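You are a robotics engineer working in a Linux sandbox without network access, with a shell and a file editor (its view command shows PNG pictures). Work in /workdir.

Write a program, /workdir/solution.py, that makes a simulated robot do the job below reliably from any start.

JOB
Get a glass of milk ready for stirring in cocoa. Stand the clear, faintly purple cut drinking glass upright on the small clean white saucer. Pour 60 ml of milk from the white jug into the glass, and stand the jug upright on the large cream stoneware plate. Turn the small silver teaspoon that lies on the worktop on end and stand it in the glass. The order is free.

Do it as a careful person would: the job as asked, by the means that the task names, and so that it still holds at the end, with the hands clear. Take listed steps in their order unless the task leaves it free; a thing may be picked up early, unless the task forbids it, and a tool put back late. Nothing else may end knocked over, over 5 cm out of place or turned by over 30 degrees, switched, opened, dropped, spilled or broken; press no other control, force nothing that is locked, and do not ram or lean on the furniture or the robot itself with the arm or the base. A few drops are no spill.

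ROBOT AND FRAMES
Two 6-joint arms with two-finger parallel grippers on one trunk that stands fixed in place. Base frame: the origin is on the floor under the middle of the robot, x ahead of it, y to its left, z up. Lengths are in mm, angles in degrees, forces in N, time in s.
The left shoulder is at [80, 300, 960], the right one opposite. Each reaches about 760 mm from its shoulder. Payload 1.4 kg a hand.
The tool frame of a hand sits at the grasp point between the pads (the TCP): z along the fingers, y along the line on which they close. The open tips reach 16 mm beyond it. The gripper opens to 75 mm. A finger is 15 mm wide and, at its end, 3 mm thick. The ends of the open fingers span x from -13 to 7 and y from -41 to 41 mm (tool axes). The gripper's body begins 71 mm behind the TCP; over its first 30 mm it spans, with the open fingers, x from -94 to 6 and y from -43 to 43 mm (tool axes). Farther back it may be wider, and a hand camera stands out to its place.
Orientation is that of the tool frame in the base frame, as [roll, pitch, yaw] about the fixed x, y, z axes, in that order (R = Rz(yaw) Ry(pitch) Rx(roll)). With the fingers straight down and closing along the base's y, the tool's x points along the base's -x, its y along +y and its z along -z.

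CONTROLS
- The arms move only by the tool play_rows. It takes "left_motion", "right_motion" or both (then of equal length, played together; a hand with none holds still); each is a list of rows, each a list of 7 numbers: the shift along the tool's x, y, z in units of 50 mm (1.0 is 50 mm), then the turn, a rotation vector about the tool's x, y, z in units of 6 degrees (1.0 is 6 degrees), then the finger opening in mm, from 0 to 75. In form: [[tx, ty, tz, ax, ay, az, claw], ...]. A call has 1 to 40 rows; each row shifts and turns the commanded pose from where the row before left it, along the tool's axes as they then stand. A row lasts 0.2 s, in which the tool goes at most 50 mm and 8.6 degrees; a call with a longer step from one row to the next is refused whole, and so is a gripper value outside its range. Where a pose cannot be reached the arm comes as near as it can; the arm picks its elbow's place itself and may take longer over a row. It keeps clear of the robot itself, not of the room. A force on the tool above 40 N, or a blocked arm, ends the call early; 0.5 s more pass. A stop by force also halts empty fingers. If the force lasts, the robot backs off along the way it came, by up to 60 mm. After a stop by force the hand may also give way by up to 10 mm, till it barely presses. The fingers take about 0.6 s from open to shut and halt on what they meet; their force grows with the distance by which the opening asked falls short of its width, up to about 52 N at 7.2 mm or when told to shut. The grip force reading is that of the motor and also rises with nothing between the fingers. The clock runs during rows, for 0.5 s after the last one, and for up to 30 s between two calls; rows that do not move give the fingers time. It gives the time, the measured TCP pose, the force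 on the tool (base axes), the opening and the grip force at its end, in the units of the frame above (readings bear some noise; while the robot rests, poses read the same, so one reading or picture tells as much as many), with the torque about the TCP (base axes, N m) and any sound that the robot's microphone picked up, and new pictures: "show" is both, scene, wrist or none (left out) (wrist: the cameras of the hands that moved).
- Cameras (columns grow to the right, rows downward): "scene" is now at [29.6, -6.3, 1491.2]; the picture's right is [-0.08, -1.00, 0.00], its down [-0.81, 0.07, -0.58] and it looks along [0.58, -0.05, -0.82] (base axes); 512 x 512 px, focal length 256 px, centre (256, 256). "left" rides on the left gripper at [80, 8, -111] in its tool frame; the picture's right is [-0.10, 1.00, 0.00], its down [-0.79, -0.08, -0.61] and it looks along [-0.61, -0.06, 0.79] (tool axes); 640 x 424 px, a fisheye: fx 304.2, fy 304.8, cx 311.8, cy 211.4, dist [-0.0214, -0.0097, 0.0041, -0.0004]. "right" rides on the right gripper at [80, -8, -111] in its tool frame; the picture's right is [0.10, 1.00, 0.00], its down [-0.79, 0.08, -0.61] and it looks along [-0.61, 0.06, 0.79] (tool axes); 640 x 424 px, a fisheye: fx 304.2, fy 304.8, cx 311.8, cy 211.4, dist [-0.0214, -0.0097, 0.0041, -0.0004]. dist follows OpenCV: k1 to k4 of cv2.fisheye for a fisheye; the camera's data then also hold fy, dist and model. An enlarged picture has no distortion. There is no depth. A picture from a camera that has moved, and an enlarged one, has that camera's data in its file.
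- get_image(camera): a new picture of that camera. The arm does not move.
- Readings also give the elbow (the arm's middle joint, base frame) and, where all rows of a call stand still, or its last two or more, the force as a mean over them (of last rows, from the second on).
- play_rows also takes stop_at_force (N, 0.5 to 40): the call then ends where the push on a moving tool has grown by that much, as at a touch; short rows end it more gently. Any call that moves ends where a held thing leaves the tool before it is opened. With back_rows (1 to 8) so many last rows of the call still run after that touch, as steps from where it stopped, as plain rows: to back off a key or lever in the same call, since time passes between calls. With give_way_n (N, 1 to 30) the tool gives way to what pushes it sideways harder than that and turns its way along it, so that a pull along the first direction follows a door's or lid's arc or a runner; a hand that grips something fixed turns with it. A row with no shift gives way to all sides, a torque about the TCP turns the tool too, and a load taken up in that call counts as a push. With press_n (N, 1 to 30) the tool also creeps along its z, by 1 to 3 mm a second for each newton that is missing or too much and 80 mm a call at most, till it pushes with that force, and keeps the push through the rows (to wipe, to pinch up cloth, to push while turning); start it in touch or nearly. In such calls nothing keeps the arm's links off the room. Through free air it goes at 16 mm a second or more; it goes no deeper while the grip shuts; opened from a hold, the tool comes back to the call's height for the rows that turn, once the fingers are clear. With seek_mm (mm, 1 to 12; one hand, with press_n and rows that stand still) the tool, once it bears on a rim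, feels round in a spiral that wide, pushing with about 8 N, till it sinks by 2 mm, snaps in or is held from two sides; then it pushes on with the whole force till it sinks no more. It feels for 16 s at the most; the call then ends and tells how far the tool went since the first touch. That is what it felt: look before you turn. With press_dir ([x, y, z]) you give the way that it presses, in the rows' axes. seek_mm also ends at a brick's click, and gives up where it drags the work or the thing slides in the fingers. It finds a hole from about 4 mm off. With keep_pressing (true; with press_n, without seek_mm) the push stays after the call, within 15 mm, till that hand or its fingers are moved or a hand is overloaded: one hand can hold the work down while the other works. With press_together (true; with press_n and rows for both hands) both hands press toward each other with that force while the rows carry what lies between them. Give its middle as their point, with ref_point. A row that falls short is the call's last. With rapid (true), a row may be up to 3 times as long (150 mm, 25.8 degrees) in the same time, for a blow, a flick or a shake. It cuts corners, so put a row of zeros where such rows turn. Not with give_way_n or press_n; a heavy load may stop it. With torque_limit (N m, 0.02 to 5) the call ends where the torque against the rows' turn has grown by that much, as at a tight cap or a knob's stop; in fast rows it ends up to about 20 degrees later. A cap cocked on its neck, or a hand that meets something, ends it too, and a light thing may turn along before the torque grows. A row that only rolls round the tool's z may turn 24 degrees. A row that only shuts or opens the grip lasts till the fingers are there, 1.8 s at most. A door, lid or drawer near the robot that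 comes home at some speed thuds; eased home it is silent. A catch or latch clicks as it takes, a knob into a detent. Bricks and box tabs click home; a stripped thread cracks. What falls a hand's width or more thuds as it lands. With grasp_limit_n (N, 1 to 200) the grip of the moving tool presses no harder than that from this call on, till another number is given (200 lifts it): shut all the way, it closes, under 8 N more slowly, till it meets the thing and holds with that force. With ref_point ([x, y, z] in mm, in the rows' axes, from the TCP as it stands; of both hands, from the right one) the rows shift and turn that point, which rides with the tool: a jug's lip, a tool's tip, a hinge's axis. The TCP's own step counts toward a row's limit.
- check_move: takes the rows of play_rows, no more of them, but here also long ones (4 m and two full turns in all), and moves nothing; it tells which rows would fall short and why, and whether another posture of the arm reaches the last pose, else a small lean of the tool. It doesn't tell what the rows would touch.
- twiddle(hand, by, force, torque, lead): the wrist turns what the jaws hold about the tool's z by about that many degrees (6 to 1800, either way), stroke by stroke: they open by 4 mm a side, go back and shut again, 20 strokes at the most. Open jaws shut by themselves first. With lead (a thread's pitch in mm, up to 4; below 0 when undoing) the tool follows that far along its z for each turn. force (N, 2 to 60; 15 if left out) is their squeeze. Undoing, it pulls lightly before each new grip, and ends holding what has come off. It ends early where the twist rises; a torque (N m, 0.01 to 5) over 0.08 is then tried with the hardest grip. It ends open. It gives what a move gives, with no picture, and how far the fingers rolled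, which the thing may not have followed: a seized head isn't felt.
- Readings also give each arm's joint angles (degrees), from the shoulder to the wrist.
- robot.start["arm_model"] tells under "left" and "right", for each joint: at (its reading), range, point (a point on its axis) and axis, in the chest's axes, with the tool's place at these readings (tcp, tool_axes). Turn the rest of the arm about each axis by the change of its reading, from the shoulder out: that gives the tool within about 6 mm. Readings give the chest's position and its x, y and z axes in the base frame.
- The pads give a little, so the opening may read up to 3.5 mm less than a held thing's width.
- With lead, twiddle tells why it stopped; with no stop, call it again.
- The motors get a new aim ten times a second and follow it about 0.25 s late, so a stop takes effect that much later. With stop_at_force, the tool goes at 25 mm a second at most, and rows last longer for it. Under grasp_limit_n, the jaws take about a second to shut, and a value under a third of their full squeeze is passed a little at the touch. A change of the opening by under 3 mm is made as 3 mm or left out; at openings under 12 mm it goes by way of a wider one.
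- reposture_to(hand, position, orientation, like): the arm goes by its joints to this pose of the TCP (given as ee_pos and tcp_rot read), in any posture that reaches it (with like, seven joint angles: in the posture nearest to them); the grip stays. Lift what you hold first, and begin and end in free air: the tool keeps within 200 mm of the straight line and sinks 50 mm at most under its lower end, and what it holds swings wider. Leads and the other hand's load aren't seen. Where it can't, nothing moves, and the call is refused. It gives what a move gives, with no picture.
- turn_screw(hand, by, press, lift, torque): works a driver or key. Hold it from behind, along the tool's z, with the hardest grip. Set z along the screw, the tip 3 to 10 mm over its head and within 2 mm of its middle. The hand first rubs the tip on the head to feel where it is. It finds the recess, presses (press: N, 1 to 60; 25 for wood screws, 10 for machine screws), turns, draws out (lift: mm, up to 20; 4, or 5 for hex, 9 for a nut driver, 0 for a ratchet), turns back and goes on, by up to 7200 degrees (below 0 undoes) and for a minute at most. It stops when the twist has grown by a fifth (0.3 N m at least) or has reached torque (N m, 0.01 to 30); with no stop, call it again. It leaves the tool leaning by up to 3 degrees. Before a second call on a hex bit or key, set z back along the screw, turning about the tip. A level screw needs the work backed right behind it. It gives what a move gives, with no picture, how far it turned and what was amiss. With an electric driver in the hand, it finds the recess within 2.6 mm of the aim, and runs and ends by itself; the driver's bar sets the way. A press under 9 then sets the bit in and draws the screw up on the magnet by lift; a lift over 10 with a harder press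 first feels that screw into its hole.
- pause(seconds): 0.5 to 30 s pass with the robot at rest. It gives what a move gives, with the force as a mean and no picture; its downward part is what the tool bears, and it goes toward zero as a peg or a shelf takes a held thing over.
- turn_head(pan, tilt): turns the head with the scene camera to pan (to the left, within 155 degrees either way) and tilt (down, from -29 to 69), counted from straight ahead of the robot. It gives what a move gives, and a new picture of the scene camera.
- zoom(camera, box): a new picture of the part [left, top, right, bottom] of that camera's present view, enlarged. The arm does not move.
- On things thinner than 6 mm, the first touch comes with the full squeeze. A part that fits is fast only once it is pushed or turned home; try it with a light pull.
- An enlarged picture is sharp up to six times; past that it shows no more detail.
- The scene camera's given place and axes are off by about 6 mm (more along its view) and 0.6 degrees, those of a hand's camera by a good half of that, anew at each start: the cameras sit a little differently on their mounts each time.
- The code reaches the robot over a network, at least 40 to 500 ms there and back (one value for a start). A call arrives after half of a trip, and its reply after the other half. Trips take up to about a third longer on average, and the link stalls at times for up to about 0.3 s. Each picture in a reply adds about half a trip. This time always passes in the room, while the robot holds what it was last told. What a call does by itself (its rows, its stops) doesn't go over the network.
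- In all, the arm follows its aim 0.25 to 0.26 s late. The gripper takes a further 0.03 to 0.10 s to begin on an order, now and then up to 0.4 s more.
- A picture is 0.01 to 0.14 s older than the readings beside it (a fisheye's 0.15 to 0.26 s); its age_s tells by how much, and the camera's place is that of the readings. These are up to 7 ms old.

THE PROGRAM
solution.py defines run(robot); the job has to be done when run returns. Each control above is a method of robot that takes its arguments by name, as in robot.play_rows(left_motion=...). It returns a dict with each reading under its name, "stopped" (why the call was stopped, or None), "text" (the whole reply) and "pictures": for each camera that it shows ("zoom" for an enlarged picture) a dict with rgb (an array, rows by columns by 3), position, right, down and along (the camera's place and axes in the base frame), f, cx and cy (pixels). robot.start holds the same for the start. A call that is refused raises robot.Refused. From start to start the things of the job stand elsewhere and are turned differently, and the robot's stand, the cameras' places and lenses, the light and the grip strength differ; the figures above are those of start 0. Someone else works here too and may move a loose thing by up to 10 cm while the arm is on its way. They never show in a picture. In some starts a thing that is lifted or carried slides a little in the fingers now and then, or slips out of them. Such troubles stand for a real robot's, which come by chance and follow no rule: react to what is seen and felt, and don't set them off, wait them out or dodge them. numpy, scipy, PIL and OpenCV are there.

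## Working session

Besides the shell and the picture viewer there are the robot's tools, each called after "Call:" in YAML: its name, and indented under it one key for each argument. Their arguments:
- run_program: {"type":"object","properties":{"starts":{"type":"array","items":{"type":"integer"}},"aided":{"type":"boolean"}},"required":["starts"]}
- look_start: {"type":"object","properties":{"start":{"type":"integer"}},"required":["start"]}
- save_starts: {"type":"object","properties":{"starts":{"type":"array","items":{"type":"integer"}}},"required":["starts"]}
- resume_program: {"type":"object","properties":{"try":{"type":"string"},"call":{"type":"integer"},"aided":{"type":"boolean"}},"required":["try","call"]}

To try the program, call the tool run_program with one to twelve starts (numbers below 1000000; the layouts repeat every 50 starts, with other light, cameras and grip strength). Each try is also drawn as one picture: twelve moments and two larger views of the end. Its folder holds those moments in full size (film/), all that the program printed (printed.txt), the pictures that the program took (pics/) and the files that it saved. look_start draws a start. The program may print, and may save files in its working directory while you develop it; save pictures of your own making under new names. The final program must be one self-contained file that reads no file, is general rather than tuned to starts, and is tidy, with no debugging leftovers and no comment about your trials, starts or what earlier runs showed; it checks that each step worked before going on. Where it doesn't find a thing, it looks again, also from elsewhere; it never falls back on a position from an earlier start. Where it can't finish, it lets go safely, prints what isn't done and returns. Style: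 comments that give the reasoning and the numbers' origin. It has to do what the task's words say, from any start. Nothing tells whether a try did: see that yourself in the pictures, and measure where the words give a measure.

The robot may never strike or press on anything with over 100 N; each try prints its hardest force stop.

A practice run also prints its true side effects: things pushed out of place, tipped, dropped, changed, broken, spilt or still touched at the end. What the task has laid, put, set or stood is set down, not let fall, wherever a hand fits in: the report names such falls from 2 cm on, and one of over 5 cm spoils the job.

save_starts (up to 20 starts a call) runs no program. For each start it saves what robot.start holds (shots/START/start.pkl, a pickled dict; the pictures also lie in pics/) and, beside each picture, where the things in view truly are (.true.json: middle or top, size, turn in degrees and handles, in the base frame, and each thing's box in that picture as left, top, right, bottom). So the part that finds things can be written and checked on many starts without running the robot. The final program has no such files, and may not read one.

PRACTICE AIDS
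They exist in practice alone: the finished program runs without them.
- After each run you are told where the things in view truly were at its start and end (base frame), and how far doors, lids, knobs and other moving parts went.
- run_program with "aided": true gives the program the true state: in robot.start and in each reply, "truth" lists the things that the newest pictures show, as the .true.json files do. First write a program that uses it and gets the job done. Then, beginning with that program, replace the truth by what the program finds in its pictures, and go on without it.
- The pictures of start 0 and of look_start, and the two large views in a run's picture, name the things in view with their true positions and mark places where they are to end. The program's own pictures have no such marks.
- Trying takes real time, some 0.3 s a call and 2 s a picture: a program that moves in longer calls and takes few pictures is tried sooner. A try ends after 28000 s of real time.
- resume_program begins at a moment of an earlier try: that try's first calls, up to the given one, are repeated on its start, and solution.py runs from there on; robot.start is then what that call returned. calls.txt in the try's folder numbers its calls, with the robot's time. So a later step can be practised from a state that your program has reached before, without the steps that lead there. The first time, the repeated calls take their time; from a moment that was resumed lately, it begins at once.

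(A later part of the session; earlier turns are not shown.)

```bash
cd /workdir; wc -l src/*.py; cat dev/mk.sh; cat dev/tail.py; cat src/a_head.py src/b_robot.py
```

```text
  177 src/a_head.py
  250 src/b_robot.py
  159 src/c_calibrate.py
  195 src/d_things.py
  129 src/e_room.py
  307 src/f_plan.py
   16 src/g_milk.py
  420 src/h_job.py
 1653 total
#!/bin/bash
cd /workdir; cat src/[a-z]_*.py "$@" dev/tail.py > solution.py; python -m pyflakes solution.py 2>/dev/null || python -m py_compile solution.py; wc -l solution.py


# ---- development only
import pickle as _pickle, time as _time
np.set_printoptions(precision=1, suppress=True, linewidth=170)
NAMES = dict(glass='drinking glass', saucer='saucer', jug='milk jug', plate='large stoneware plate', spoon='teaspoon')
class _Log:
    def __init__(s, robot):
        s._r = robot; s.start = robot.start; s.Refused = robot.Refused; s.log = [('start', {}, robot.start)]; s.truth = {}; s.see(robot.start); s.t = 0
    def see(s, r):
        for t in r.get('truth') or []: s.truth[t['name']] = t
        s.t = r.get('t', getattr(s, 't', 0))
    def __getattr__(s, name):
        def call(**k):
            t0 = _time.time(); r = getattr(s._r, name)(**k); s.see(r); k = dict(k, real=_time.time() - t0)
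            s.log.append((name, k, {a: b for a, b in r.items() if a not in ('pictures', 'arm_model')}))
            if r.get('stopped'): _out('STOP', r['stopped'])
            if 'reach' in r.get('text', ''): _out('TEXT', r['text'][:150])
            return r
        return call
NOTES = []; _F = open('notes.txt', 'w')
def _out(*a): print(len(LOG.log) - 1, 't%.0f' % LOG.t, *a, file=_F, flush=True)
def true_frame(name):
    t = LOG.truth.get(NAMES[name])
    if not t: return None
    c = np.array(t['centre'][:2] + [t['foot_top_z'][0]], float); y = t['yaw']
    if name == 'jug': c = c - 20 * level(y); y = wrap(y + 180)
    if name == 'spoon': c = c + 49 * level(y)
    return c, y, t['tilt']
def NOTE(kind, *a, **k):
    if kind in ('find', 'confirm'):
        name, score, F = a; t = true_frame(name); e = ''
        if t: e = 'err %s %s' % (F[:3, 3] - t[0], '%.0f' % wrap(azimuth_of(F[:3, 0]) - t[1]) if name in ('jug', 'spoon') else '') + (' TILT %d' % t[2] if t[2] > 3 else '')
        _out(kind, name, '%.2f' % score, F[:3, 3].round(), e, 'moved %s rival %.2f' % (F[:2, 3] - k['was'][:2, 3], k['rival']) if k else '')
        if k: k = dict(view=dict(k['view'].__dict__), was=k['was'], truth=t)
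    elif kind in ('at grip', 'at set'): _out(kind, a[0], a[1], a[2][:3, 3] - a[3][:3, 3], '%.1f' % gap(a[2], a[3])[1], 'w', LOG.log[-1][2].get(a[1] + '_grip_width'))
    elif kind == 'wall': a = (a[0], a[1].astype(np.uint8), *a[2:]); _out(kind, a[0], *a[2:])
    elif kind != 'view': _out(kind, *a)
    NOTES.append((len(LOG.log) - 1, kind, a, k))
def _wrap(name):
    f = getattr(Job, name)
    def g(self, *a, **k):
        m = next((x for x in a if isinstance(x, Move)), None)
        _out('==', name, *([m.name, m.hand, '%.1f' % m.cost, m.target[:3, 3].round()] if m else []))
        return f(self, *a, **k)
    setattr(Job, name, g)
for _n in ('shift', 'put_on', 'stand_spoon', 'pour', 'recover', 'look_around'): _wrap(_n)
_wv = Job.whole_view
def _whole(self, *a):
    v = _wv(self, *a); NOTE('view', view=dict(v.__dict__, clear=v.clear.copy()), truth={n: true_frame(n) for n in NAMES}); return v
Job.whole_view = _whole
_run = run
def run(robot):
    global LOG
    LOG = _Log(robot); t0 = _time.time()
    try: _run(LOG)
    finally:
        _out('end real %.0f cpu %.0f' % (_time.time() - t0, _time.process_time()))
        _pickle.dump((LOG.log, NOTES), open('log.pkl', 'wb'))
"""Get a glass of milk ready for stirring in cocoa.

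Lengths are in mm, angles in degrees, poses 4 x 4 matrices in the base frame.
"""
import collections
import itertools
import math

import cv2
import numpy as np
from scipy.spatial.distance import cdist
from scipy.spatial.transform import Rotation

TOP = 900.0                                 # height of the worktop
UP = np.array([0.0, 0.0, 1.0])
SIDE = {"left": 1.0, "right": -1.0}


class Trouble(Exception):
    """A step did not go as planned; the job looks again and starts that step anew."""


# ------------------------------------------------------------------------------------------------
# Geometry
# ------------------------------------------------------------------------------------------------

def cos_sin(angle):
    return math.cos(math.radians(angle)), math.sin(math.radians(angle))


def rx(angle):
    c, s = cos_sin(angle)
    return np.array([[1, 0, 0], [0, c, -s], [0, s, c]])


def ry(angle):
    c, s = cos_sin(angle)
    return np.array([[c, 0, s], [0, 1, 0], [-s, 0, c]])


def rz(angle):
    c, s = cos_sin(angle)
    return np.array([[c, -s, 0], [s, c, 0], [0, 0, 1]])


def turn(vector):
    return Rotation.from_rotvec(vector, degrees=True).as_matrix()


def turn_vector(rotation):
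    return Rotation.from_matrix(rotation).as_rotvec(degrees=True)


def pose(rotation, place):
    matrix = np.eye(4)
    matrix[:3, :3] = rotation
    matrix[:3, 3] = place
    return matrix


def inverse(matrix):
    return pose(matrix[:3, :3].T, -matrix[:3, :3].T @ matrix[:3, 3])


def moved(matrix, shift):
    return pose(matrix[:3, :3], matrix[:3, 3] + shift)


def apply(matrix, points):
    return np.asarray(points, float) @ matrix[:3, :3].T + matrix[:3, 3]


def level(azimuth):
    """The level unit vector at this azimuth."""
    return np.array([*cos_sin(azimuth), 0.0])


def azimuth_of(vector):
    return math.degrees(math.atan2(vector[1], vector[0]))


def wrap(angle):
    return (angle + 180) % 360 - 180


def unit(vectors):
    return vectors / np.maximum(np.linalg.norm(vectors, axis=-1, keepdims=True), 1e-9)


def apart(a, b):
    """Distance between two places as seen from above."""
    return math.hypot(a[0] - b[0], a[1] - b[1])


def gap(a, b):
    """Shift and turn between two poses."""
    trace = np.sum(a[:3, :3] * b[:3, :3])
    return (np.linalg.norm(a[:3, 3] - b[:3, 3]),
            math.degrees(math.acos(min(1.0, max(-1.0, (trace - 1) / 2)))))


def straight(start, end, mm=20.0, degrees=5.0):
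    """Poses on the straight way from start (left out) to end, at most so far apart."""
    shift, angle = gap(start, end)
    count = max(1, math.ceil(max(shift / mm, angle / degrees)))
    vector = turn_vector(start[:3, :3].T @ end[:3, :3])
    return [pose(start[:3, :3] @ turn(vector * s), start[:3, 3] + (end[:3, 3] - start[:3, 3]) * s)
            for s in np.arange(1, count + 1) / count]


# ------------------------------------------------------------------------------------------------
# The arm as a mechanism
# ------------------------------------------------------------------------------------------------
# Joints: base yaw, shoulder, elbow, wrist pitch, wrist yaw, roll. Lengths and ranges are those of
# robot.start["arm_model"]; the elbow's range stops short of the straight arm, at 14 degrees.

UPPER_ARM, FOREARM, FOREARM_RISE, WRIST, HAND, HAND_DROP = 264.0, 245.0, 60.0, 74.0, 166.3, 44.0
LOWEST = np.array([-148.0, -88, 18, -88, -88, -118])
HIGHEST = np.array([148.0, 118, 175, 88, 88, 118])
FINGERS_AHEAD = np.array([[0.0, 0, 1], [0, 1, 0], [-1, 0, 0]])     # level, the camera below them
MASSES = np.array([1.2, 1.0, 0.45, 0.4, 0.55])                      # kg, links from the upper arm on


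def aim(azimuth, pitch, roll=0.0):
    """Orientation of fingers that point toward azimuth, by pitch below the level."""
    return rz(azimuth) @ ry(pitch) @ rx(roll) @ FINGERS_AHEAD


def chain(base, q):
    """A point on each joint's axis, these axes, and the tool's pose."""
    yawed = rz(q[0])
    shoulder = base + 20 * yawed[:, 0]
    elbow = shoulder + yawed @ ry(q[1]) @ [0, 0, UPPER_ARM]
    wrist = elbow + yawed @ ry(q[1] + q[2] - 90) @ [FOREARM, 0, FOREARM_RISE]
    pitched = yawed @ ry(q[1] + q[2] + q[3] - 90)
    palm = wrist + WRIST * pitched[:, 0]
    rolled = pitched @ rz(q[4]) @ rx(q[5])
    return (np.array([base, shoulder, elbow, wrist, palm, palm]),
            np.array([UP, yawed[:, 1], yawed[:, 1], yawed[:, 1], pitched[:, 2], rolled[:, 0]]),
            pose(rolled @ FINGERS_AHEAD, palm + rolled @ [HAND, 0, -HAND_DROP]))


def tool_at(base, q):
    return chain(base, q)[2]


def joints_for(base, tool):
    """The joint angles, elbow up, for a tool pose; None beyond the arm's length."""
    palm = tool[:3, 3] - HAND * tool[:3, 2] - HAND_DROP * tool[:3, 0] - base
    yaw = azimuth_of(palm)
    fingers = rz(-yaw) @ tool[:3, 2]
    wrist_yaw = math.degrees(math.asin(max(-1.0, min(1.0, fingers[1]))))
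    pitch = math.degrees(math.atan2(-fingers[2], fingers[0]))
    c, s = cos_sin(pitch)
    out, up = math.hypot(palm[0], palm[1]) - 20 - WRIST * c, palm[2] + WRIST * s
    span, lower = math.hypot(out, up), math.hypot(FOREARM, FOREARM_RISE)
    bend = (UPPER_ARM ** 2 + lower ** 2 - span ** 2) / (2 * UPPER_ARM * lower)
    if abs(bend) >= 1:
        return None
    lean = (UPPER_ARM ** 2 + span ** 2 - lower ** 2) / (2 * UPPER_ARM * span)
    shoulder = math.degrees(math.atan2(out, up) - math.acos(lean))
    elbow = 180 - math.degrees(math.acos(bend) - math.atan2(FOREARM_RISE, FOREARM))
    rolled = (rz(yaw) @ ry(pitch) @ rz(wrist_yaw)).T @ tool[:3, 1]
    return np.array([yaw, shoulder, elbow, wrap(pitch - shoulder - elbow + 90), wrist_yaw,
                     math.degrees(math.atan2(rolled[2], rolled[1]))])


def gravity_torques(q, load_at):
    """Joint torques (N m) from the arm's own weight, and from 1 N at load_at (tool frame)."""
    points, axes, tool = chain(np.zeros(3), q)
    middles = np.array([(points[1] + points[2]) / 2, (points[2] + points[3]) / 2, points[4],
                        points[4] + 40 * tool[:3, 2], points[4] + 80 * tool[:3, 2],
                        apply(tool, load_at)])
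    levers = (middles[None] - points[:, None]) / 1000
    per_newton = levers[..., 0] * axes[:, None, 1] - levers[..., 1] * axes[:, None, 0]
    borne = np.arange(1, 6)[None] >= np.arange(6)[:, None]
    return (per_newton[:, :5] * borne) @ (9.81 * MASSES), per_newton[:, 5]


# ------------------------------------------------------------------------------------------------
# Cameras
# ------------------------------------------------------------------------------------------------

def camera_pose(picture):
    left, _, right = np.linalg.svd(np.array([picture[k] for k in ("right", "down", "along")]).T)
    return pose(left @ right, picture["position"])


def gripper_hulls(opening):
    """Corners (tool frame) of the gripper's body and fingers, a little oversize."""
    hulls = [np.array(list(itertools.product((-94, 7), (-46, 46), (-64, -108))), float)]
    for side in (1, -1):
        corners = [(x, y, 19) for x in (-8, 6) for y in (-2, 5)]
        corners += [(x, y, z) for x in (-20, 7) for y, z in ((27, -40), (30, -66), (-10, -66))]
        hulls.append((np.array(corners) + [0, opening / 2, 0]) * [1, side, 1])
    return hulls


class View:
    """A picture, the true pose of its camera, and which of its pixels show the room."""

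    def __init__(self, picture, camera):
        self.rgb = picture["rgb"]
        self.camera = camera
        self.eye = camera[:3, 3]
        self.focal = np.array([picture["f"], picture.get("fy", picture["f"])])
        self.centre = np.array([picture["cx"], picture["cy"]]) - 0.5    # pixel middles are whole
        self.fisheye = picture.get("dist") if picture.get("model") == "fisheye" else None
        self.size = np.array(self.rgb.shape[1::-1])
        self.clear = np.ones(self.rgb.shape[:2], np.uint8)
        if self.fisheye is not None:        # the lens's image circle ends 60 degrees off its axis
            rows, columns = np.indices(self.clear.shape)
            self.clear[np.hypot(columns - self.centre[0], rows - self.centre[1]) > self.focal[0]] = 0

    def pixels(self, points):
        """Where points of the room lie in the picture."""
        local = (points - self.eye) @ self.camera[:3, :3]
        if self.fisheye is None:
            flat = local[..., :2] / np.maximum(local[..., 2:], 1e-3)
        else:
            radius = np.maximum(np.hypot(local[..., 0], local[..., 1]), 1e-9)
            angle = np.minimum(np.arctan2(radius, local[..., 2]), 1.5)
            bent = angle * np.polyval([*self.fisheye[::-1], 1.0], angle * angle)
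            flat = local[..., :2] * (bent / radius)[..., None]
        return np.clip(flat * self.focal + self.centre, -9999, 9999)

    def hide(self, points):
        """Leave out what lies behind the convex hull of these points."""
        cv2.fillConvexPoly(self.clear, cv2.convexHull(np.round(self.pixels(points)).astype(np.int32)), 0)


def sample(image, pixels):
    """The image's values between pixels, for any array of pixel places; 0 outside it."""
    flat = pixels.reshape(-1, 2).astype(np.float32)
    padded = np.pad(flat, ((0, -len(flat) % 1024), (0, 0))).reshape(-1, 1024, 2)
    values = cv2.remap(image, padded, None, cv2.INTER_LINEAR)
    return values.reshape(-1, *image.shape[2:])[:len(flat)].reshape(pixels.shape[:-1] + image.shape[2:])


# ------------------------------------------------------------------------------------------------
# Moving soft arms accurately
# ------------------------------------------------------------------------------------------------
# Measured on these arms: the motors yield by COMPLIANCE, stick within FRICTION of their aim, and the
# links beyond the encoders bend by about BEND. Commands lead the wanted pose by these amounts.

COMPLIANCE = np.degrees(1 / np.array([80.0, 80, 80, 10, 10, 10]))      # degrees per N m
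FRICTION = np.array([0.2, 0.45, 0.5, 0.4, 0.35, 0.3])                   # degrees
BEND = np.array([0.0, 0.06, 0.06, 0.12, 0.87, 0.0])                     # degrees per N m
OPEN = 75.0


def read_pose(reply, hand):
    return pose(Rotation.from_euler("xyz", reply[hand + "_tcp_rot"], degrees=True).as_matrix(),
                reply[hand + "_ee_pos"])


class Arm:
    """What is known of one arm. All poses but 'command' are true ones, not the motors' readings."""

    def __init__(self, hand, reply):
        self.hand = hand
        self.read_base = np.array([60.0, 300.0 * SIDE[hand], 960.0])
        self.base = self.read_base          # the next four come from the calibration
        self.offset = np.zeros(6)           # true minus read joint angles
        self.bend = BEND
        self.mount = np.eye(4)              # the hand camera's true pose in its given one
        self.load, self.load_at = 0.0, np.zeros(3)      # N, and where it hangs in the tool frame
        self.opening = OPEN
        self.restart(reply)

    def restart(self, reply):
        """Take the present pose as the commanded one, as it about is after a stop."""
        self.command = read_pose(reply, self.hand)
        self.goal = self.tool(reply)
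        self.trim = np.zeros(6)             # what settling has added to the joints' commands
        self.heading = np.zeros(6)          # the way that each joint last turned, -1 to 1

    def misreading(self, q):
        """True minus read joint angles in this posture."""
        own, per_newton = gravity_torques(q, self.load_at)
        return self.offset + self.bend * (own + self.load * per_newton)

    def joints(self, reply):
        q = joints_for(self.read_base, read_pose(reply, self.hand))
        return q + self.misreading(q)

    def tool(self, reply):
        return tool_at(self.base, self.joints(reply))

    def camera(self, reply, picture):
        given = inverse(read_pose(reply, self.hand)) @ camera_pose(picture)
        return self.tool(reply) @ given @ self.mount

    def leeway(self, tool):
        """Degrees that the tightest joint has left at this tool pose; negative out of reach."""
        q = joints_for(self.base, tool)
        if q is None:
            return -180.0
        return float(np.minimum(q - self.offset - LOWEST, HIGHEST - q + self.offset).min())

    def by_joints(self, start, end, mm=35.0, degrees=7.0):
        """Poses on the way on which all joints turn evenly from start (left out) to end."""
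        first, last = joints_for(self.base, start), joints_for(self.base, end)
        count = 4
        while True:
            way = [tool_at(self.base, first + (last - first) * k / count) for k in range(count + 1)]
            excess = (np.max([gap(a, b) for a, b in zip(way, way[1:])], axis=0) / [mm, degrees]).max()
            if excess <= 1:
                return way[1:]
            count = math.ceil(count * excess)

    def command_for(self, goal):
        """The pose to command so that the tool goes on from its last goal to this one."""
        q, last = joints_for(self.base, goal), joints_for(self.base, self.goal)
        self.goal = goal
        self.heading = np.clip(self.heading + (q - last) / 0.3, -1, 1)
        self.trim = self.trim * math.exp(-np.abs(q - last).max() / 25)      # it holds only nearby
        sag = COMPLIANCE * self.load * gravity_torques(q, self.load_at)[1]
        return tool_at(self.read_base, q - self.misreading(q) - sag + FRICTION * self.heading + self.trim)

    def rows(self, way):
        """Rows for play_rows that lead the tool through these poses."""
        rows = []
        for goal in way:
            for step in straight(self.command, self.command_for(goal), 48, 8.4):    # a row's limits
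                change = inverse(self.command) @ step
                rows.append([*(change[:3, 3] / 50), *(turn_vector(change[:3, :3]) / 6), self.opening])
                self.command = step
        return [[float(value) for value in row] for row in rows]


class Body:
    """The robot: moves in true poses, and pictures with true camera poses."""

    def __init__(self, robot):
        self.robot = robot
        self.reply = robot.start
        self.arms = {hand: Arm(hand, robot.start) for hand in SIDE}
        self.head_error = np.eye(4)         # the scene camera's true pose in its given one
        self.head_picture = robot.start["pictures"]["scene"]

    def tool(self, hand):
        return self.arms[hand].tool(self.reply)

    def width(self, hand):
        return self.reply[hand + "_grip_width"]

    def play(self, ways, **options):
        """Lead one hand or both through their lists of poses."""
        rows = {hand: self.arms[hand].rows(way) for hand, way in ways.items()}
        length = max(map(len, rows.values()))
        for hand, own in rows.items():
            own += [[0.0] * 6 + [float(self.arms[hand].opening)]] * (length - len(own))
        for first in range(0, length, 40):
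            self.reply = self.robot.play_rows(
                **{hand + "_motion": own[first:first + 40] for hand, own in rows.items()}, **options)
            if self.reply["stopped"]:
                for hand in ways:
                    self.arms[hand].restart(self.reply)
                raise Trouble("the move was stopped: " + self.reply["stopped"])

    def settle(self, hand, within=1.2, rounds=3):
        """Take out what friction and load leave between the tool and its goal."""
        arm = self.arms[hand]
        for _ in range(rounds):
            if gap(self.tool(hand), arm.goal)[0] < within:
                break
            arm.trim = arm.trim + 0.7 * (joints_for(arm.base, arm.goal) - arm.joints(self.reply))
            self.play({hand: [arm.goal]})

    def resync(self, hand):
        """Rows are relative, so set the commanded pose outright. For a hand in free air."""
        arm = self.arms[hand]
        arm.command = arm.command_for(arm.goal)
        angles = Rotation.from_matrix(arm.command[:3, :3]).as_euler("xyz", degrees=True)
        self.reply = self.robot.reposture_to(
            hand=hand, position=arm.command[:3, 3].tolist(), orientation=angles.tolist(),
            like=list(self.reply[hand + "_joint angles"]))

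    def hand_picture(self, hand):
        return self.robot.get_image(camera=hand)["pictures"][hand]

    def hand_view(self, hand, picture=None):
        picture = picture or self.hand_picture(hand)
        view = View(picture, self.arms[hand].camera(self.reply, picture))
        for hull in gripper_hulls(self.width(hand)):
            view.hide(apply(self.tool(hand), hull))
        return view

    def head_view(self, corners, focal):
        """The part of the scene camera's view that holds these points, joined from enlargements."""
        whole = self.head_picture
        camera = camera_pose(whole) @ self.head_error
        pixels = View(whole, camera).pixels(np.asarray(corners, float))
        side = int(512 * whole["f"] / focal)
        low, high = np.clip(pixels.min(0), 0, 512).astype(int), np.clip(pixels.max(0), 0, 512).astype(int)
        extent = np.maximum(high - low, side)
        low = np.clip((low + high - extent) // 2, 0, 512 - extent)
        scale = 512 / side
        joined = {"f": whole["f"] * scale, "cx": (whole["cx"] - low[0]) * scale,
                  "cy": (whole["cy"] - low[1]) * scale,
                  "rgb": np.zeros((*(extent[::-1] * scale).astype(int), 3), np.uint8)}
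        counts = np.ceil((extent - 2) / (side - 2)).astype(int)
        for left, top in itertools.product(*(np.linspace(low[k], low[k] + extent[k] - side, counts[k])
                                             .astype(int).tolist() for k in (0, 1))):
            part = self.robot.zoom(camera="scene", box=[left, top, left + side, top + side])
            part = part["pictures"]["zoom"]
            ratio = joined["f"] / part["f"]
            place = np.array([[ratio, 0, joined["cx"] - 0.5 - ratio * (part["cx"] - 0.5)],
                              [0, ratio, joined["cy"] - 0.5 - ratio * (part["cy"] - 0.5)]])
            cv2.warpAffine(part["rgb"], place, joined["rgb"].shape[1::-1], joined["rgb"],
                           cv2.INTER_CUBIC, cv2.BORDER_TRANSPARENT)
        view = View(joined, camera)
        view.clear[~view.rgb.any(2)] = 0
        for hand in SIDE:
            self.hide_arm(view, hand)
        return view

    def hide_arm(self, view, hand):
        arm = self.arms[hand]
        joints, _, tool = chain(arm.base, arm.joints(self.reply))
        box = np.array(list(itertools.product((-1, 1), repeat=3)))
        for a, b in zip(joints[1:5], [*joints[2:5], apply(tool, [-44, 0, -120])]):
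            view.hide(np.concatenate([a + 36 * box, b + 36 * box]))
        view.hide(apply(tool, np.concatenate([[80, 0, -111] + 20 * box, [0, 0, -135] + 12 * box])))
        for hull in gripper_hulls(self.width(hand)):
            view.hide(apply(tool, hull))
```

```bash
cd /workdir; cat src/c_calibrate.py src/d_things.py
```

```text
# ------------------------------------------------------------------------------------------------
# Calibration
# ------------------------------------------------------------------------------------------------
# The joints' readings are off by degrees, which is 10 to 20 mm at the fingers, while the glass leaves
# the open fingers 4 mm a side. So both hands photograph the back of the worktop from many postures,
# and the joint offsets and camera mounts are sought under which all rays to a detail meet in a point.

def details(view, scale):
    """SIFT details of a view: their rays (camera frame) and descriptors.

    The view is first redrawn upright over azimuth and elevation, at scale pixels a radian, so that
    a detail looks alike however the camera is rolled.
    """
    def rays(columns, rows):
        azimuth, elevation = 1.7 - columns / scale, 0.6 - rows / scale
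        return np.stack([np.cos(elevation) * np.cos(azimuth), np.cos(elevation) * np.sin(azimuth),
                         np.sin(elevation)], -1)

    pixels = view.pixels(view.eye + rays(*np.meshgrid(np.arange(3.4 * scale), np.arange(1.9 * scale))))
    clear = cv2.erode(sample(view.clear, pixels), np.ones((13, 13), np.uint8))
    left, top, width, height = cv2.boundingRect(clear)
    part = np.s_[top:top + height, left:left + width]
    grey = cv2.remap(cv2.cvtColor(view.rgb, cv2.COLOR_RGB2GRAY), pixels[part].astype(np.float32), None,
                     cv2.INTER_CUBIC)
    sift = cv2.SIFT_create(2500, contrastThreshold=0.02)
    spots = {spot.pt: cv2.KeyPoint(*spot.pt, spot.size, 0, spot.response, spot.octave)
             for spot in sift.detect(grey, clear[part])}
    if len(spots) < 30:
        return np.zeros((0, 3)), np.zeros((0, 128), np.float32)
    spots, descriptors = sift.compute(grey, list(spots.values()))
    places = np.array([spot.pt for spot in spots]) + [left, top] - 0.25     # OpenCV's SIFT bias
    return (rays(*places.T) @ view.camera[:3, :3],
            np.sqrt(descriptors / descriptors.sum(1, keepdims=True)))


def pair_up(first, second):
    """Numbers of the details that two views share, checked against their epipolar geometry."""
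    if min(len(first[0]), len(second[0])) == 0:
        return []
    likeness = first[1] @ second[1].T
    own, other = np.arange(len(likeness)), likeness.argmax(1)
    best, mutual = likeness[own, other], likeness.argmax(0)[other] == own
    likeness[own, other] = 0
    distinct = mutual & (1 - best < 0.78 ** 2 * (1 - likeness.max(1)))      # Lowe's ratio test
    own, other = own[distinct], other[distinct]
    if len(own) < 20:
        return []
    a, b = first[0][own], second[0][other]
    _, fits = cv2.findEssentialMat(a[:, :2] / a[:, 2:], b[:, :2] / b[:, 2:], np.eye(3), cv2.RANSAC,
                                   0.99, 0.004, 100)
    if fits is None or fits.sum() < 16:
        return []
    return list(zip(own[fits.ravel() > 0], other[fits.ravel() > 0]))


def sightings(found):
    """For all details seen at least three times: the view's number, the detail's, and the ray."""
    parent = {}

    def root(node):
        while parent.setdefault(node, node) != node:
            node = parent[node]
        return node

    for i, j in itertools.combinations(range(len(found)), 2):
        for a, b in pair_up(found[i], found[j]):
            parent[root((j, b))] = root((i, a))
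    tracks = {}
    for node in list(parent):
        tracks.setdefault(root(node), []).append(node)
    tracks = [track for track in tracks.values() if len({i for i, _ in track}) == len(track) >= 3]
    if len(tracks) < 100:
        raise Trouble("the cameras share too few details for a calibration")
    seen = [(i, number, found[i][0][a]) for number, track in enumerate(tracks) for i, a in track]
    return tuple(np.array(column) for column in zip(*seen))


def adjust(cameras_for, spread, which, detail, rays):
    """Bundle adjustment of the unknowns of cameras_for, whose prior is 0 with this spread.

    Each camera may also deviate by the joints' play (0.12 degrees, 0.6 mm). Wrong matches lose
    their weight as the tolerance shrinks. Returns the unknowns and the share of rays that fit.
    """
    count, unknowns = len(cameras_for(0 * spread)), len(spread)
    prior = 1 / np.r_[spread, np.tile([0.12] * 3 + [0.6] * 3, count)] ** 2
    state = np.zeros(len(prior))
    points = None
    for sweep in range(36):
        model = cameras_for(state[:unknowns])
        if sweep % 6 == 0:
            nudged = [cameras_for(state[:unknowns] + 0.01 * step) for step in np.eye(unknowns)]
            slopes = [np.hstack([turn_vector(other[:, :3, :3] @ model[:, :3, :3].transpose(0, 2, 1)),
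                                 other[:, :3, 3] - model[:, :3, 3]]).ravel() / 0.01 for other in nudged]
            slopes = np.hstack([np.transpose(slopes), np.eye(6 * count)])
        play = state[unknowns:].reshape(-1, 6)
        eyes = (model[:, :3, 3] + play[:, 3:])[which]
        seen = np.einsum("nij,nj->ni", (turn(play[:, :3]) @ model[:, :3, :3])[which], rays)
        if points is None:                  # begin where the rays meet the worktop or a wall behind it
            depth = np.minimum((950 - eyes[:, 0]) / np.maximum(seen[:, 0], 0.3),
                               (TOP - eyes[:, 2]) / np.minimum(seen[:, 2], -0.01))
            points = np.zeros((detail.max() + 1, 3))
            np.add.at(points, detail, (eyes + seen * depth[:, None]) / np.bincount(detail)[detail, None])
        distance = np.linalg.norm(points[detail] - eyes, axis=1)
        toward = (points[detail] - eyes) / distance[:, None]
        miss = toward - seen
        tolerance = max(0.0015, 0.08 * 0.85 ** sweep)       # radians; half a pixel in the end
        weight = 1 / (tolerance ** 2 + (miss ** 2).sum(1))
        by_point = (np.eye(3) - toward[:, :, None] * toward[:, None]) / distance[:, None, None]
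        by_camera = np.concatenate([np.radians(np.cross(np.eye(3), seen[:, None])), -by_point], 2)

        def summed(index, size, a, b):
            total = np.zeros((size, a.shape[2], b.shape[2]))
            np.add.at(total, index, weight[:, None, None] * a.transpose(0, 2, 1) @ b)
            return total

        # Normal equations, with the points eliminated (Schur complement).
        many = len(points)
        point_inverse = np.linalg.inv(summed(detail, many, by_point, by_point) + np.eye(3) / 100 ** 2)
        point_pull = summed(detail, many, by_point, miss[..., None])
        link = summed(detail * count + which, many * count, by_camera, by_point).reshape(many, -1, 3)
        reduced = link @ point_inverse
        normal = -np.tensordot(reduced, link, ([0, 2], [0, 2]))
        for k, block in enumerate(summed(which, count, by_camera, by_camera)):
            normal[6 * k:6 * k + 6, 6 * k:6 * k + 6] += block
        pull = summed(which, count, by_camera, miss[..., None]).ravel() - (reduced @ point_pull).sum(0)[:, 0]
        step = -np.linalg.solve(slopes.T @ normal @ slopes + np.diag(prior), slopes.T @ pull + prior * state)
        state += step
        points -= (point_inverse @ (point_pull + ((slopes @ step) @ link)[..., None]))[..., 0]
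    return state[:unknowns], float(np.mean(np.linalg.norm(miss, axis=1) < 0.004))


def calibrate(body, head_view, shots):
    """Fit both arms and the scene camera to the shots: (hand, reply, details of its picture)."""
    def cameras_for(unknowns):
        for arm, own in zip(body.arms.values(), unknowns[6:].reshape(2, 17)):
            arm.offset, arm.mount = own[:6], pose(turn(own[6:9]), own[9:12])
            arm.bend = BEND + np.r_[0, 0, 0, own[12:14], 0]
            # With the fingers down in front of the shoulder, the read place is nearly right,
            # however far off the angles are. That ties the arms to the base frame.
            tool = pose(aim(0, 90), [420, arm.read_base[1], TOP])
            q = joints_for(arm.read_base, tool)
            arm.base = tool[:3, 3] - tool_at(np.zeros(3), q + arm.misreading(q))[:3, 3] + own[14:]
        body.head_error = pose(turn(unknowns[:3]), unknowns[3:6])
        return np.array([camera_pose(body.head_picture) @ body.head_error]
                        + [body.arms[hand].camera(reply, reply["pictures"][hand]) for hand, reply, _ in shots])

    # Spreads as the robot's description gives them. For an arm: joint offsets (the wrist is the
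    # loose part), the camera's turn and shift, the wrist's bending, and the arm's place.
    arm_spread = [0.4, 0.3, 0.3, 3.0, 2.5, 3.0] + [0.3] * 3 + [3.0, 3.0, 4.0] + [0.1] * 2 + [1.5] * 3
    spread = np.array([0.6] * 3 + [6.0, 6.0, 10.0] + arm_spread * 2)
    seen = sightings([details(head_view, 700)] + [found for _, _, found in shots])
    unknowns, share = adjust(cameras_for, spread, *seen)
    head_view.camera[:] = cameras_for(unknowns)[0]
    for arm in body.arms.values():
        arm.goal = arm.tool(body.reply)
    if share < 0.5:
        raise Trouble("the calibration does not fit the pictures")


# ------------------------------------------------------------------------------------------------
# The things and how they look
# ------------------------------------------------------------------------------------------------
# Shapes were measured in side views. A thing's place is the middle of its foot; the spoon's lies
# under its bowl. Yaw points to the jug's spout, and along the spoon toward its bowl.

GLASS_WALL = np.array([(32, 0), (36.5, 6), (37, 12), (37, 30), (36.3, 50), (35.3, 70), (34, 90),
                       (33, 100), (32.5, 110)])                                 # radius, height
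GLASS_FLOOR, GLASS_HEIGHT = 8.0, 110.0
JUG_WALL = np.array([(28, 0), (33, 18), (37, 32), (37.5, 40), (35, 56), (31, 72), (28.5, 85), (30, 100)])
JUG_LIP = np.array([37.0, 0.0, 100.0])
JUG_HANDLE = np.array([(-38, 0, 87), (-50, 0, 89), (-62, 0, 84), (-70, 0, 73), (-73, 0, 63),
                       (-69, 0, 50), (-57, 0, 38), (-46, 0, 31)], float)        # the tube's middle
SPOON_EDGE = np.array([(-118, 3.5, 2), (-112, 5.3, 2), (-95, 5, 3.5), (-70, 4, 8), (-45, 2.8, 12.5),
                       (-27, 2.8, 13), (-21, 6, 11), (-15, 11.5, 10), (-5, 14.3, 9), (5, 13.7, 8.5),
                       (14, 10, 8), (19, 5.5, 7.5), (21, 0, 7.5)])              # along, across, height
SAUCER_RADIUS, SAUCER_RIM, SAUCER_FLOOR = 64.5, 19.0, 6.0
PLATE_RADIUS, PLATE_RIM, PLATE_FLOOR = 139.5, 23.0, 8.0


def ring(radius, height, count):
    angles = np.linspace(0, 2 * np.pi, count, endpoint=False)
    return np.stack([radius * np.cos(angles), radius * np.sin(angles), np.full(count, float(height))], 1)


def along_curve(corners, count):
    """Evenly spread points of a polygon line, with its directions there."""
    run = np.r_[0, np.cumsum(np.linalg.norm(np.diff(corners, axis=0), axis=1))]
    marks = np.linspace(0, run[-1], 2 * count + 1)
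    points = np.stack([np.interp(marks, run, column) for column in corners.T], 1)
    return points[1::2], unit(points[2::2] - points[:-1:2])


def circle_edges(radius, height, count):
    points = ring(radius, height, count)
    return np.stack([points, unit(np.cross(UP, points))], 1)


def wall_edges(wall, eye, count):
    """Where rays from the eye graze a turned wall, and the directions of that outline."""
    points, slopes = along_curve(wall, count)
    radius, height, flare = points[:, 0], points[:, 1], slopes[:, 0] / slopes[:, 1]
    cosine = (radius - flare * (height - eye[2])) / max(math.hypot(eye[0], eye[1]), 1.0)
    edges = []
    for side in (1, -1):
        angle = math.atan2(eye[1], eye[0]) + side * np.arccos(np.clip(cosine, -1, 1))
        place = np.stack([radius * np.cos(angle), radius * np.sin(angle), height], 1)
        normal = np.stack([np.cos(angle), np.sin(angle), -flare], 1)
        edges.append(np.stack([place, unit(np.cross(normal, place - eye))], 1)[np.abs(cosine) < 1])
    return np.concatenate(edges)


def unhidden(edges, wall, eye):
    """The edges that a turned solid does not hide from the eye."""
    points = edges[:, None, 0] + unit(eye - edges[:, None, 0]) * np.arange(4.0, 130, 6)[:, None]
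    inside = np.hypot(points[..., 0], points[..., 1]) < np.interp(points[..., 2], wall[:, 1], wall[:, 0] - 1, 0, 0)
    return edges[~inside.any(1)]


def facing(wall, eye, heights, angles):
    """Points on the side of a turned wall that faces the eye."""
    return np.array([level(azimuth_of(eye) + angle) * np.interp(height, wall[:, 1], wall[:, 0]) + UP * height
                     for height in heights for angle in angles])


# Each of these gives, in the thing's own frame and for an eye in that frame: its edges (point and
# direction), points where the picture is plain, and points where it is busy. Without 'turned', it
# gives only what looks alike at any yaw.

NOWHERE = np.zeros((0, 3))


def glass_look(eye, turned):
    edges = [wall_edges(GLASS_WALL, eye, 20), circle_edges(32, GLASS_HEIGHT - 1, 32),
             unhidden(circle_edges(33, 1.5, 32), GLASS_WALL + [0.5, 0], eye)]
    beside = facing(GLASS_WALL + [12, 0], eye, range(0, 46, 15), (-90, 90))
    before = facing(GLASS_WALL + [11, 0], eye, [0], range(-60, 61, 30))
    plain = np.concatenate([beside, before])
    # A low eye sees what stands far behind, not the worktop. Milk hides the cut pattern low down.
    return (np.concatenate(edges), plain[plain[:, 2] < 0.3 * eye[2] - 15],
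            facing(GLASS_WALL, eye, range(45, 106, 10), range(-60, 61, 20)))


def jug_look(eye, turned):
    rim = circle_edges(30, 99, 32)
    edges = [wall_edges(JUG_WALL, eye, 22), circle_edges(28.5, 1, 24)]
    if turned:
        middle, directions = along_curve(JUG_HANDLE, 16)
        across = 4.7 * unit(np.cross(directions, middle - eye))
        for side in (1, -1):
            spout = np.array([(23, 19.5 * side, 99), (31, 10 * side, 99.5), (37, 2 * side, 100)])
            edges += [np.stack([middle + side * across, directions], 1), np.stack(along_curve(spout, 4), 1)]
        rim = rim[rim[:, 0, 0] < 23]
    return (np.concatenate([unhidden(np.concatenate(edges), JUG_WALL, eye), rim]),
            facing(JUG_WALL, eye, range(30, 80, 12), range(-50, 51, 20)), NOWHERE)


def spoon_look(eye, turned):
    bowl = np.concatenate([ring(5, 7, 5), ring(11, 8, 9)])
    if not turned:
        return circle_edges(16, 9, 24), ring(30, 0, 16), bowl
    sides = [np.stack(along_curve(SPOON_EDGE * [1, side, 1], 36), 1) for side in (1, -1)]
    around = [(along, side * (14 if along < -35 else 26), 0) for along in range(-120, 30, 12) for side in (1, -1)]
    return np.concatenate(sides), np.array(around + [(-130, 0, 0), (32, 0, 0)], float), bowl


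def saucer_look(eye, turned):
    return circle_edges(SAUCER_RADIUS, SAUCER_RIM, 64), ring(47, 14, 24), NOWHERE


def plate_look(eye, turned):
    return circle_edges(PLATE_RADIUS, PLATE_RIM, 96), ring(118, 19, 32), NOWHERE


LOOKS = {"glass": glass_look, "jug": jug_look, "spoon": spoon_look, "saucer": saucer_look,
         "plate": plate_look}


def edge_field(rgb, blur):
    """For each pixel: its edge's direction (as a doubled angle, so without sign) and edginess, 0 to 1.

    Slopes are taken of the logarithm, which leaves brightness and colour cast out. A slope of
    2.5 % a pixel, some three times the grain, counts half.
    """
    image = cv2.GaussianBlur(np.log(rgb.astype(np.float32) + 25), (0, 0), 0.7)
    dx, dy = (cv2.Sobel(image, -1, *order, scale=1 / 8) for order in ((1, 0), (0, 1)))
    tensor = np.stack([(dx * dx - dy * dy).mean(2), (2 * dx * dy).mean(2), (dx * dx + dy * dy).mean(2)], 2)
    tensor = cv2.GaussianBlur(tensor, (0, 0), blur)
    return tensor / (tensor[..., 2:] + 0.025 ** 2)


class Finder:
    """Finds a thing in a view by laying its outline on the picture's edges."""

    def __init__(self, view, name, around):
        self.view, self.look, self.has_yaw = view, LOOKS[name], name in ("jug", "spoon")
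        scale = np.clip(view.focal[0] / np.linalg.norm(around - view.eye), 0.7, 2.5)      # pixels a mm
        clear = cv2.erode(view.clear, np.ones((5, 5), np.uint8)).astype(np.float32)[..., None]
        self.coarse, self.fine = (np.concatenate([edge_field(view.rgb, size) * clear, clear], 2)
                                  for size in (1.6 * scale, 0.5))
        self.fine[..., :2] = cv2.GaussianBlur(self.fine[..., :2].copy(), (0, 0), max(0.8, 0.8 * scale))

    def scores(self, field, frame, shifts, turned=True):
        """How well the thing fits the picture, up to about 1, at the frame moved by each shift."""
        edges, plain, busy = self.look(apply(inverse(frame), self.view.eye), turned)
        points = apply(frame, np.concatenate([edges[:, 0], plain, busy]))
        count = len(edges)
        way = self.view.pixels(apply(frame, edges[:, 0] + edges[:, 1])) - self.view.pixels(points[:count])
        length, way = np.linalg.norm(way, axis=1), unit(way)        # an edge counts as long as it shows
        wanted = -length[:, None] * np.stack([way[:, 0] ** 2 - way[:, 1] ** 2, 2 * way[:, 0] * way[:, 1]], 1)
        values = sample(field, self.view.pixels(points + shifts[:, None]))
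        fit, flat, rough = np.split(values, [count, count + len(plain)], axis=1)
        # What is out of sight does not count against a place, as long as 60 % of the outline shows.
        score = (fit[..., :2] * wanted).sum((1, 2)) / np.maximum(fit[..., 3] @ length, 0.6 * length.sum() + 1e-9)
        if len(busy):
            score *= np.minimum(rough[..., 2].sum(1) / np.maximum(rough[..., 3].sum(1), 0.6 * len(busy)) / 0.7, 1)
        return score - 0.6 * flat[..., 2].sum(1) / (flat[..., 3].sum(1) + 1e-3)

    def candidates(self, low, high, height, count):
        """The likeliest places between two corners, on a 4 mm grid, whatever the yaw."""
        shifts = grid(22, 4)
        places, scores = [], []
        for x, y in itertools.product(*(np.arange(low[k] + 22, high[k] + 22, 48) for k in (0, 1))):
            places.append(shifts + [x, y, height])
            scores.append(self.scores(self.coarse, pose(np.eye(3), [x, y, height]), shifts, False))
        places, scores = np.concatenate(places), np.concatenate(scores)
        found = []
        for _ in range(count):
            found.append(places[scores.argmax()])
            scores[np.linalg.norm(places - found[-1], axis=1) < 14] = -9
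        return found

    def refine(self, frame, yaws=(0,), reach=8):
        """Score and frame of the best fit near a frame, which is tried turned by these yaws."""
        stages = [(self.coarse, reach, 2.0, yaws), (self.fine, 4, 1.0, np.arange(-6, 7, 2)),
                  (self.fine, 1.5, 0.3, np.arange(-2, 2.1, 0.5))]
        for field, reach, step, yaws in stages:
            shifts = grid(reach, step)
            frames = [frame @ pose(rz(yaw), 0) for yaw in (yaws if self.has_yaw else [0])]
            scores = np.array([self.scores(field, each, shifts) for each in frames])
            best = np.unravel_index(scores.argmax(), scores.shape)
            frame = moved(frames[best[0]], shifts[best[1]])
        return float(scores.max()), frame

    def search(self, low, high, height, count):
        """The fits at the likeliest places between two corners."""
        return [self.refine(pose(np.eye(3), place), range(0, 360, 6))
                for place in self.candidates(low, high, height, count)]


def grid(reach, step):
    marks = np.arange(-reach, reach + step / 2, step)
    return np.array([(x, y, 0.0) for x in marks for y in marks])
```

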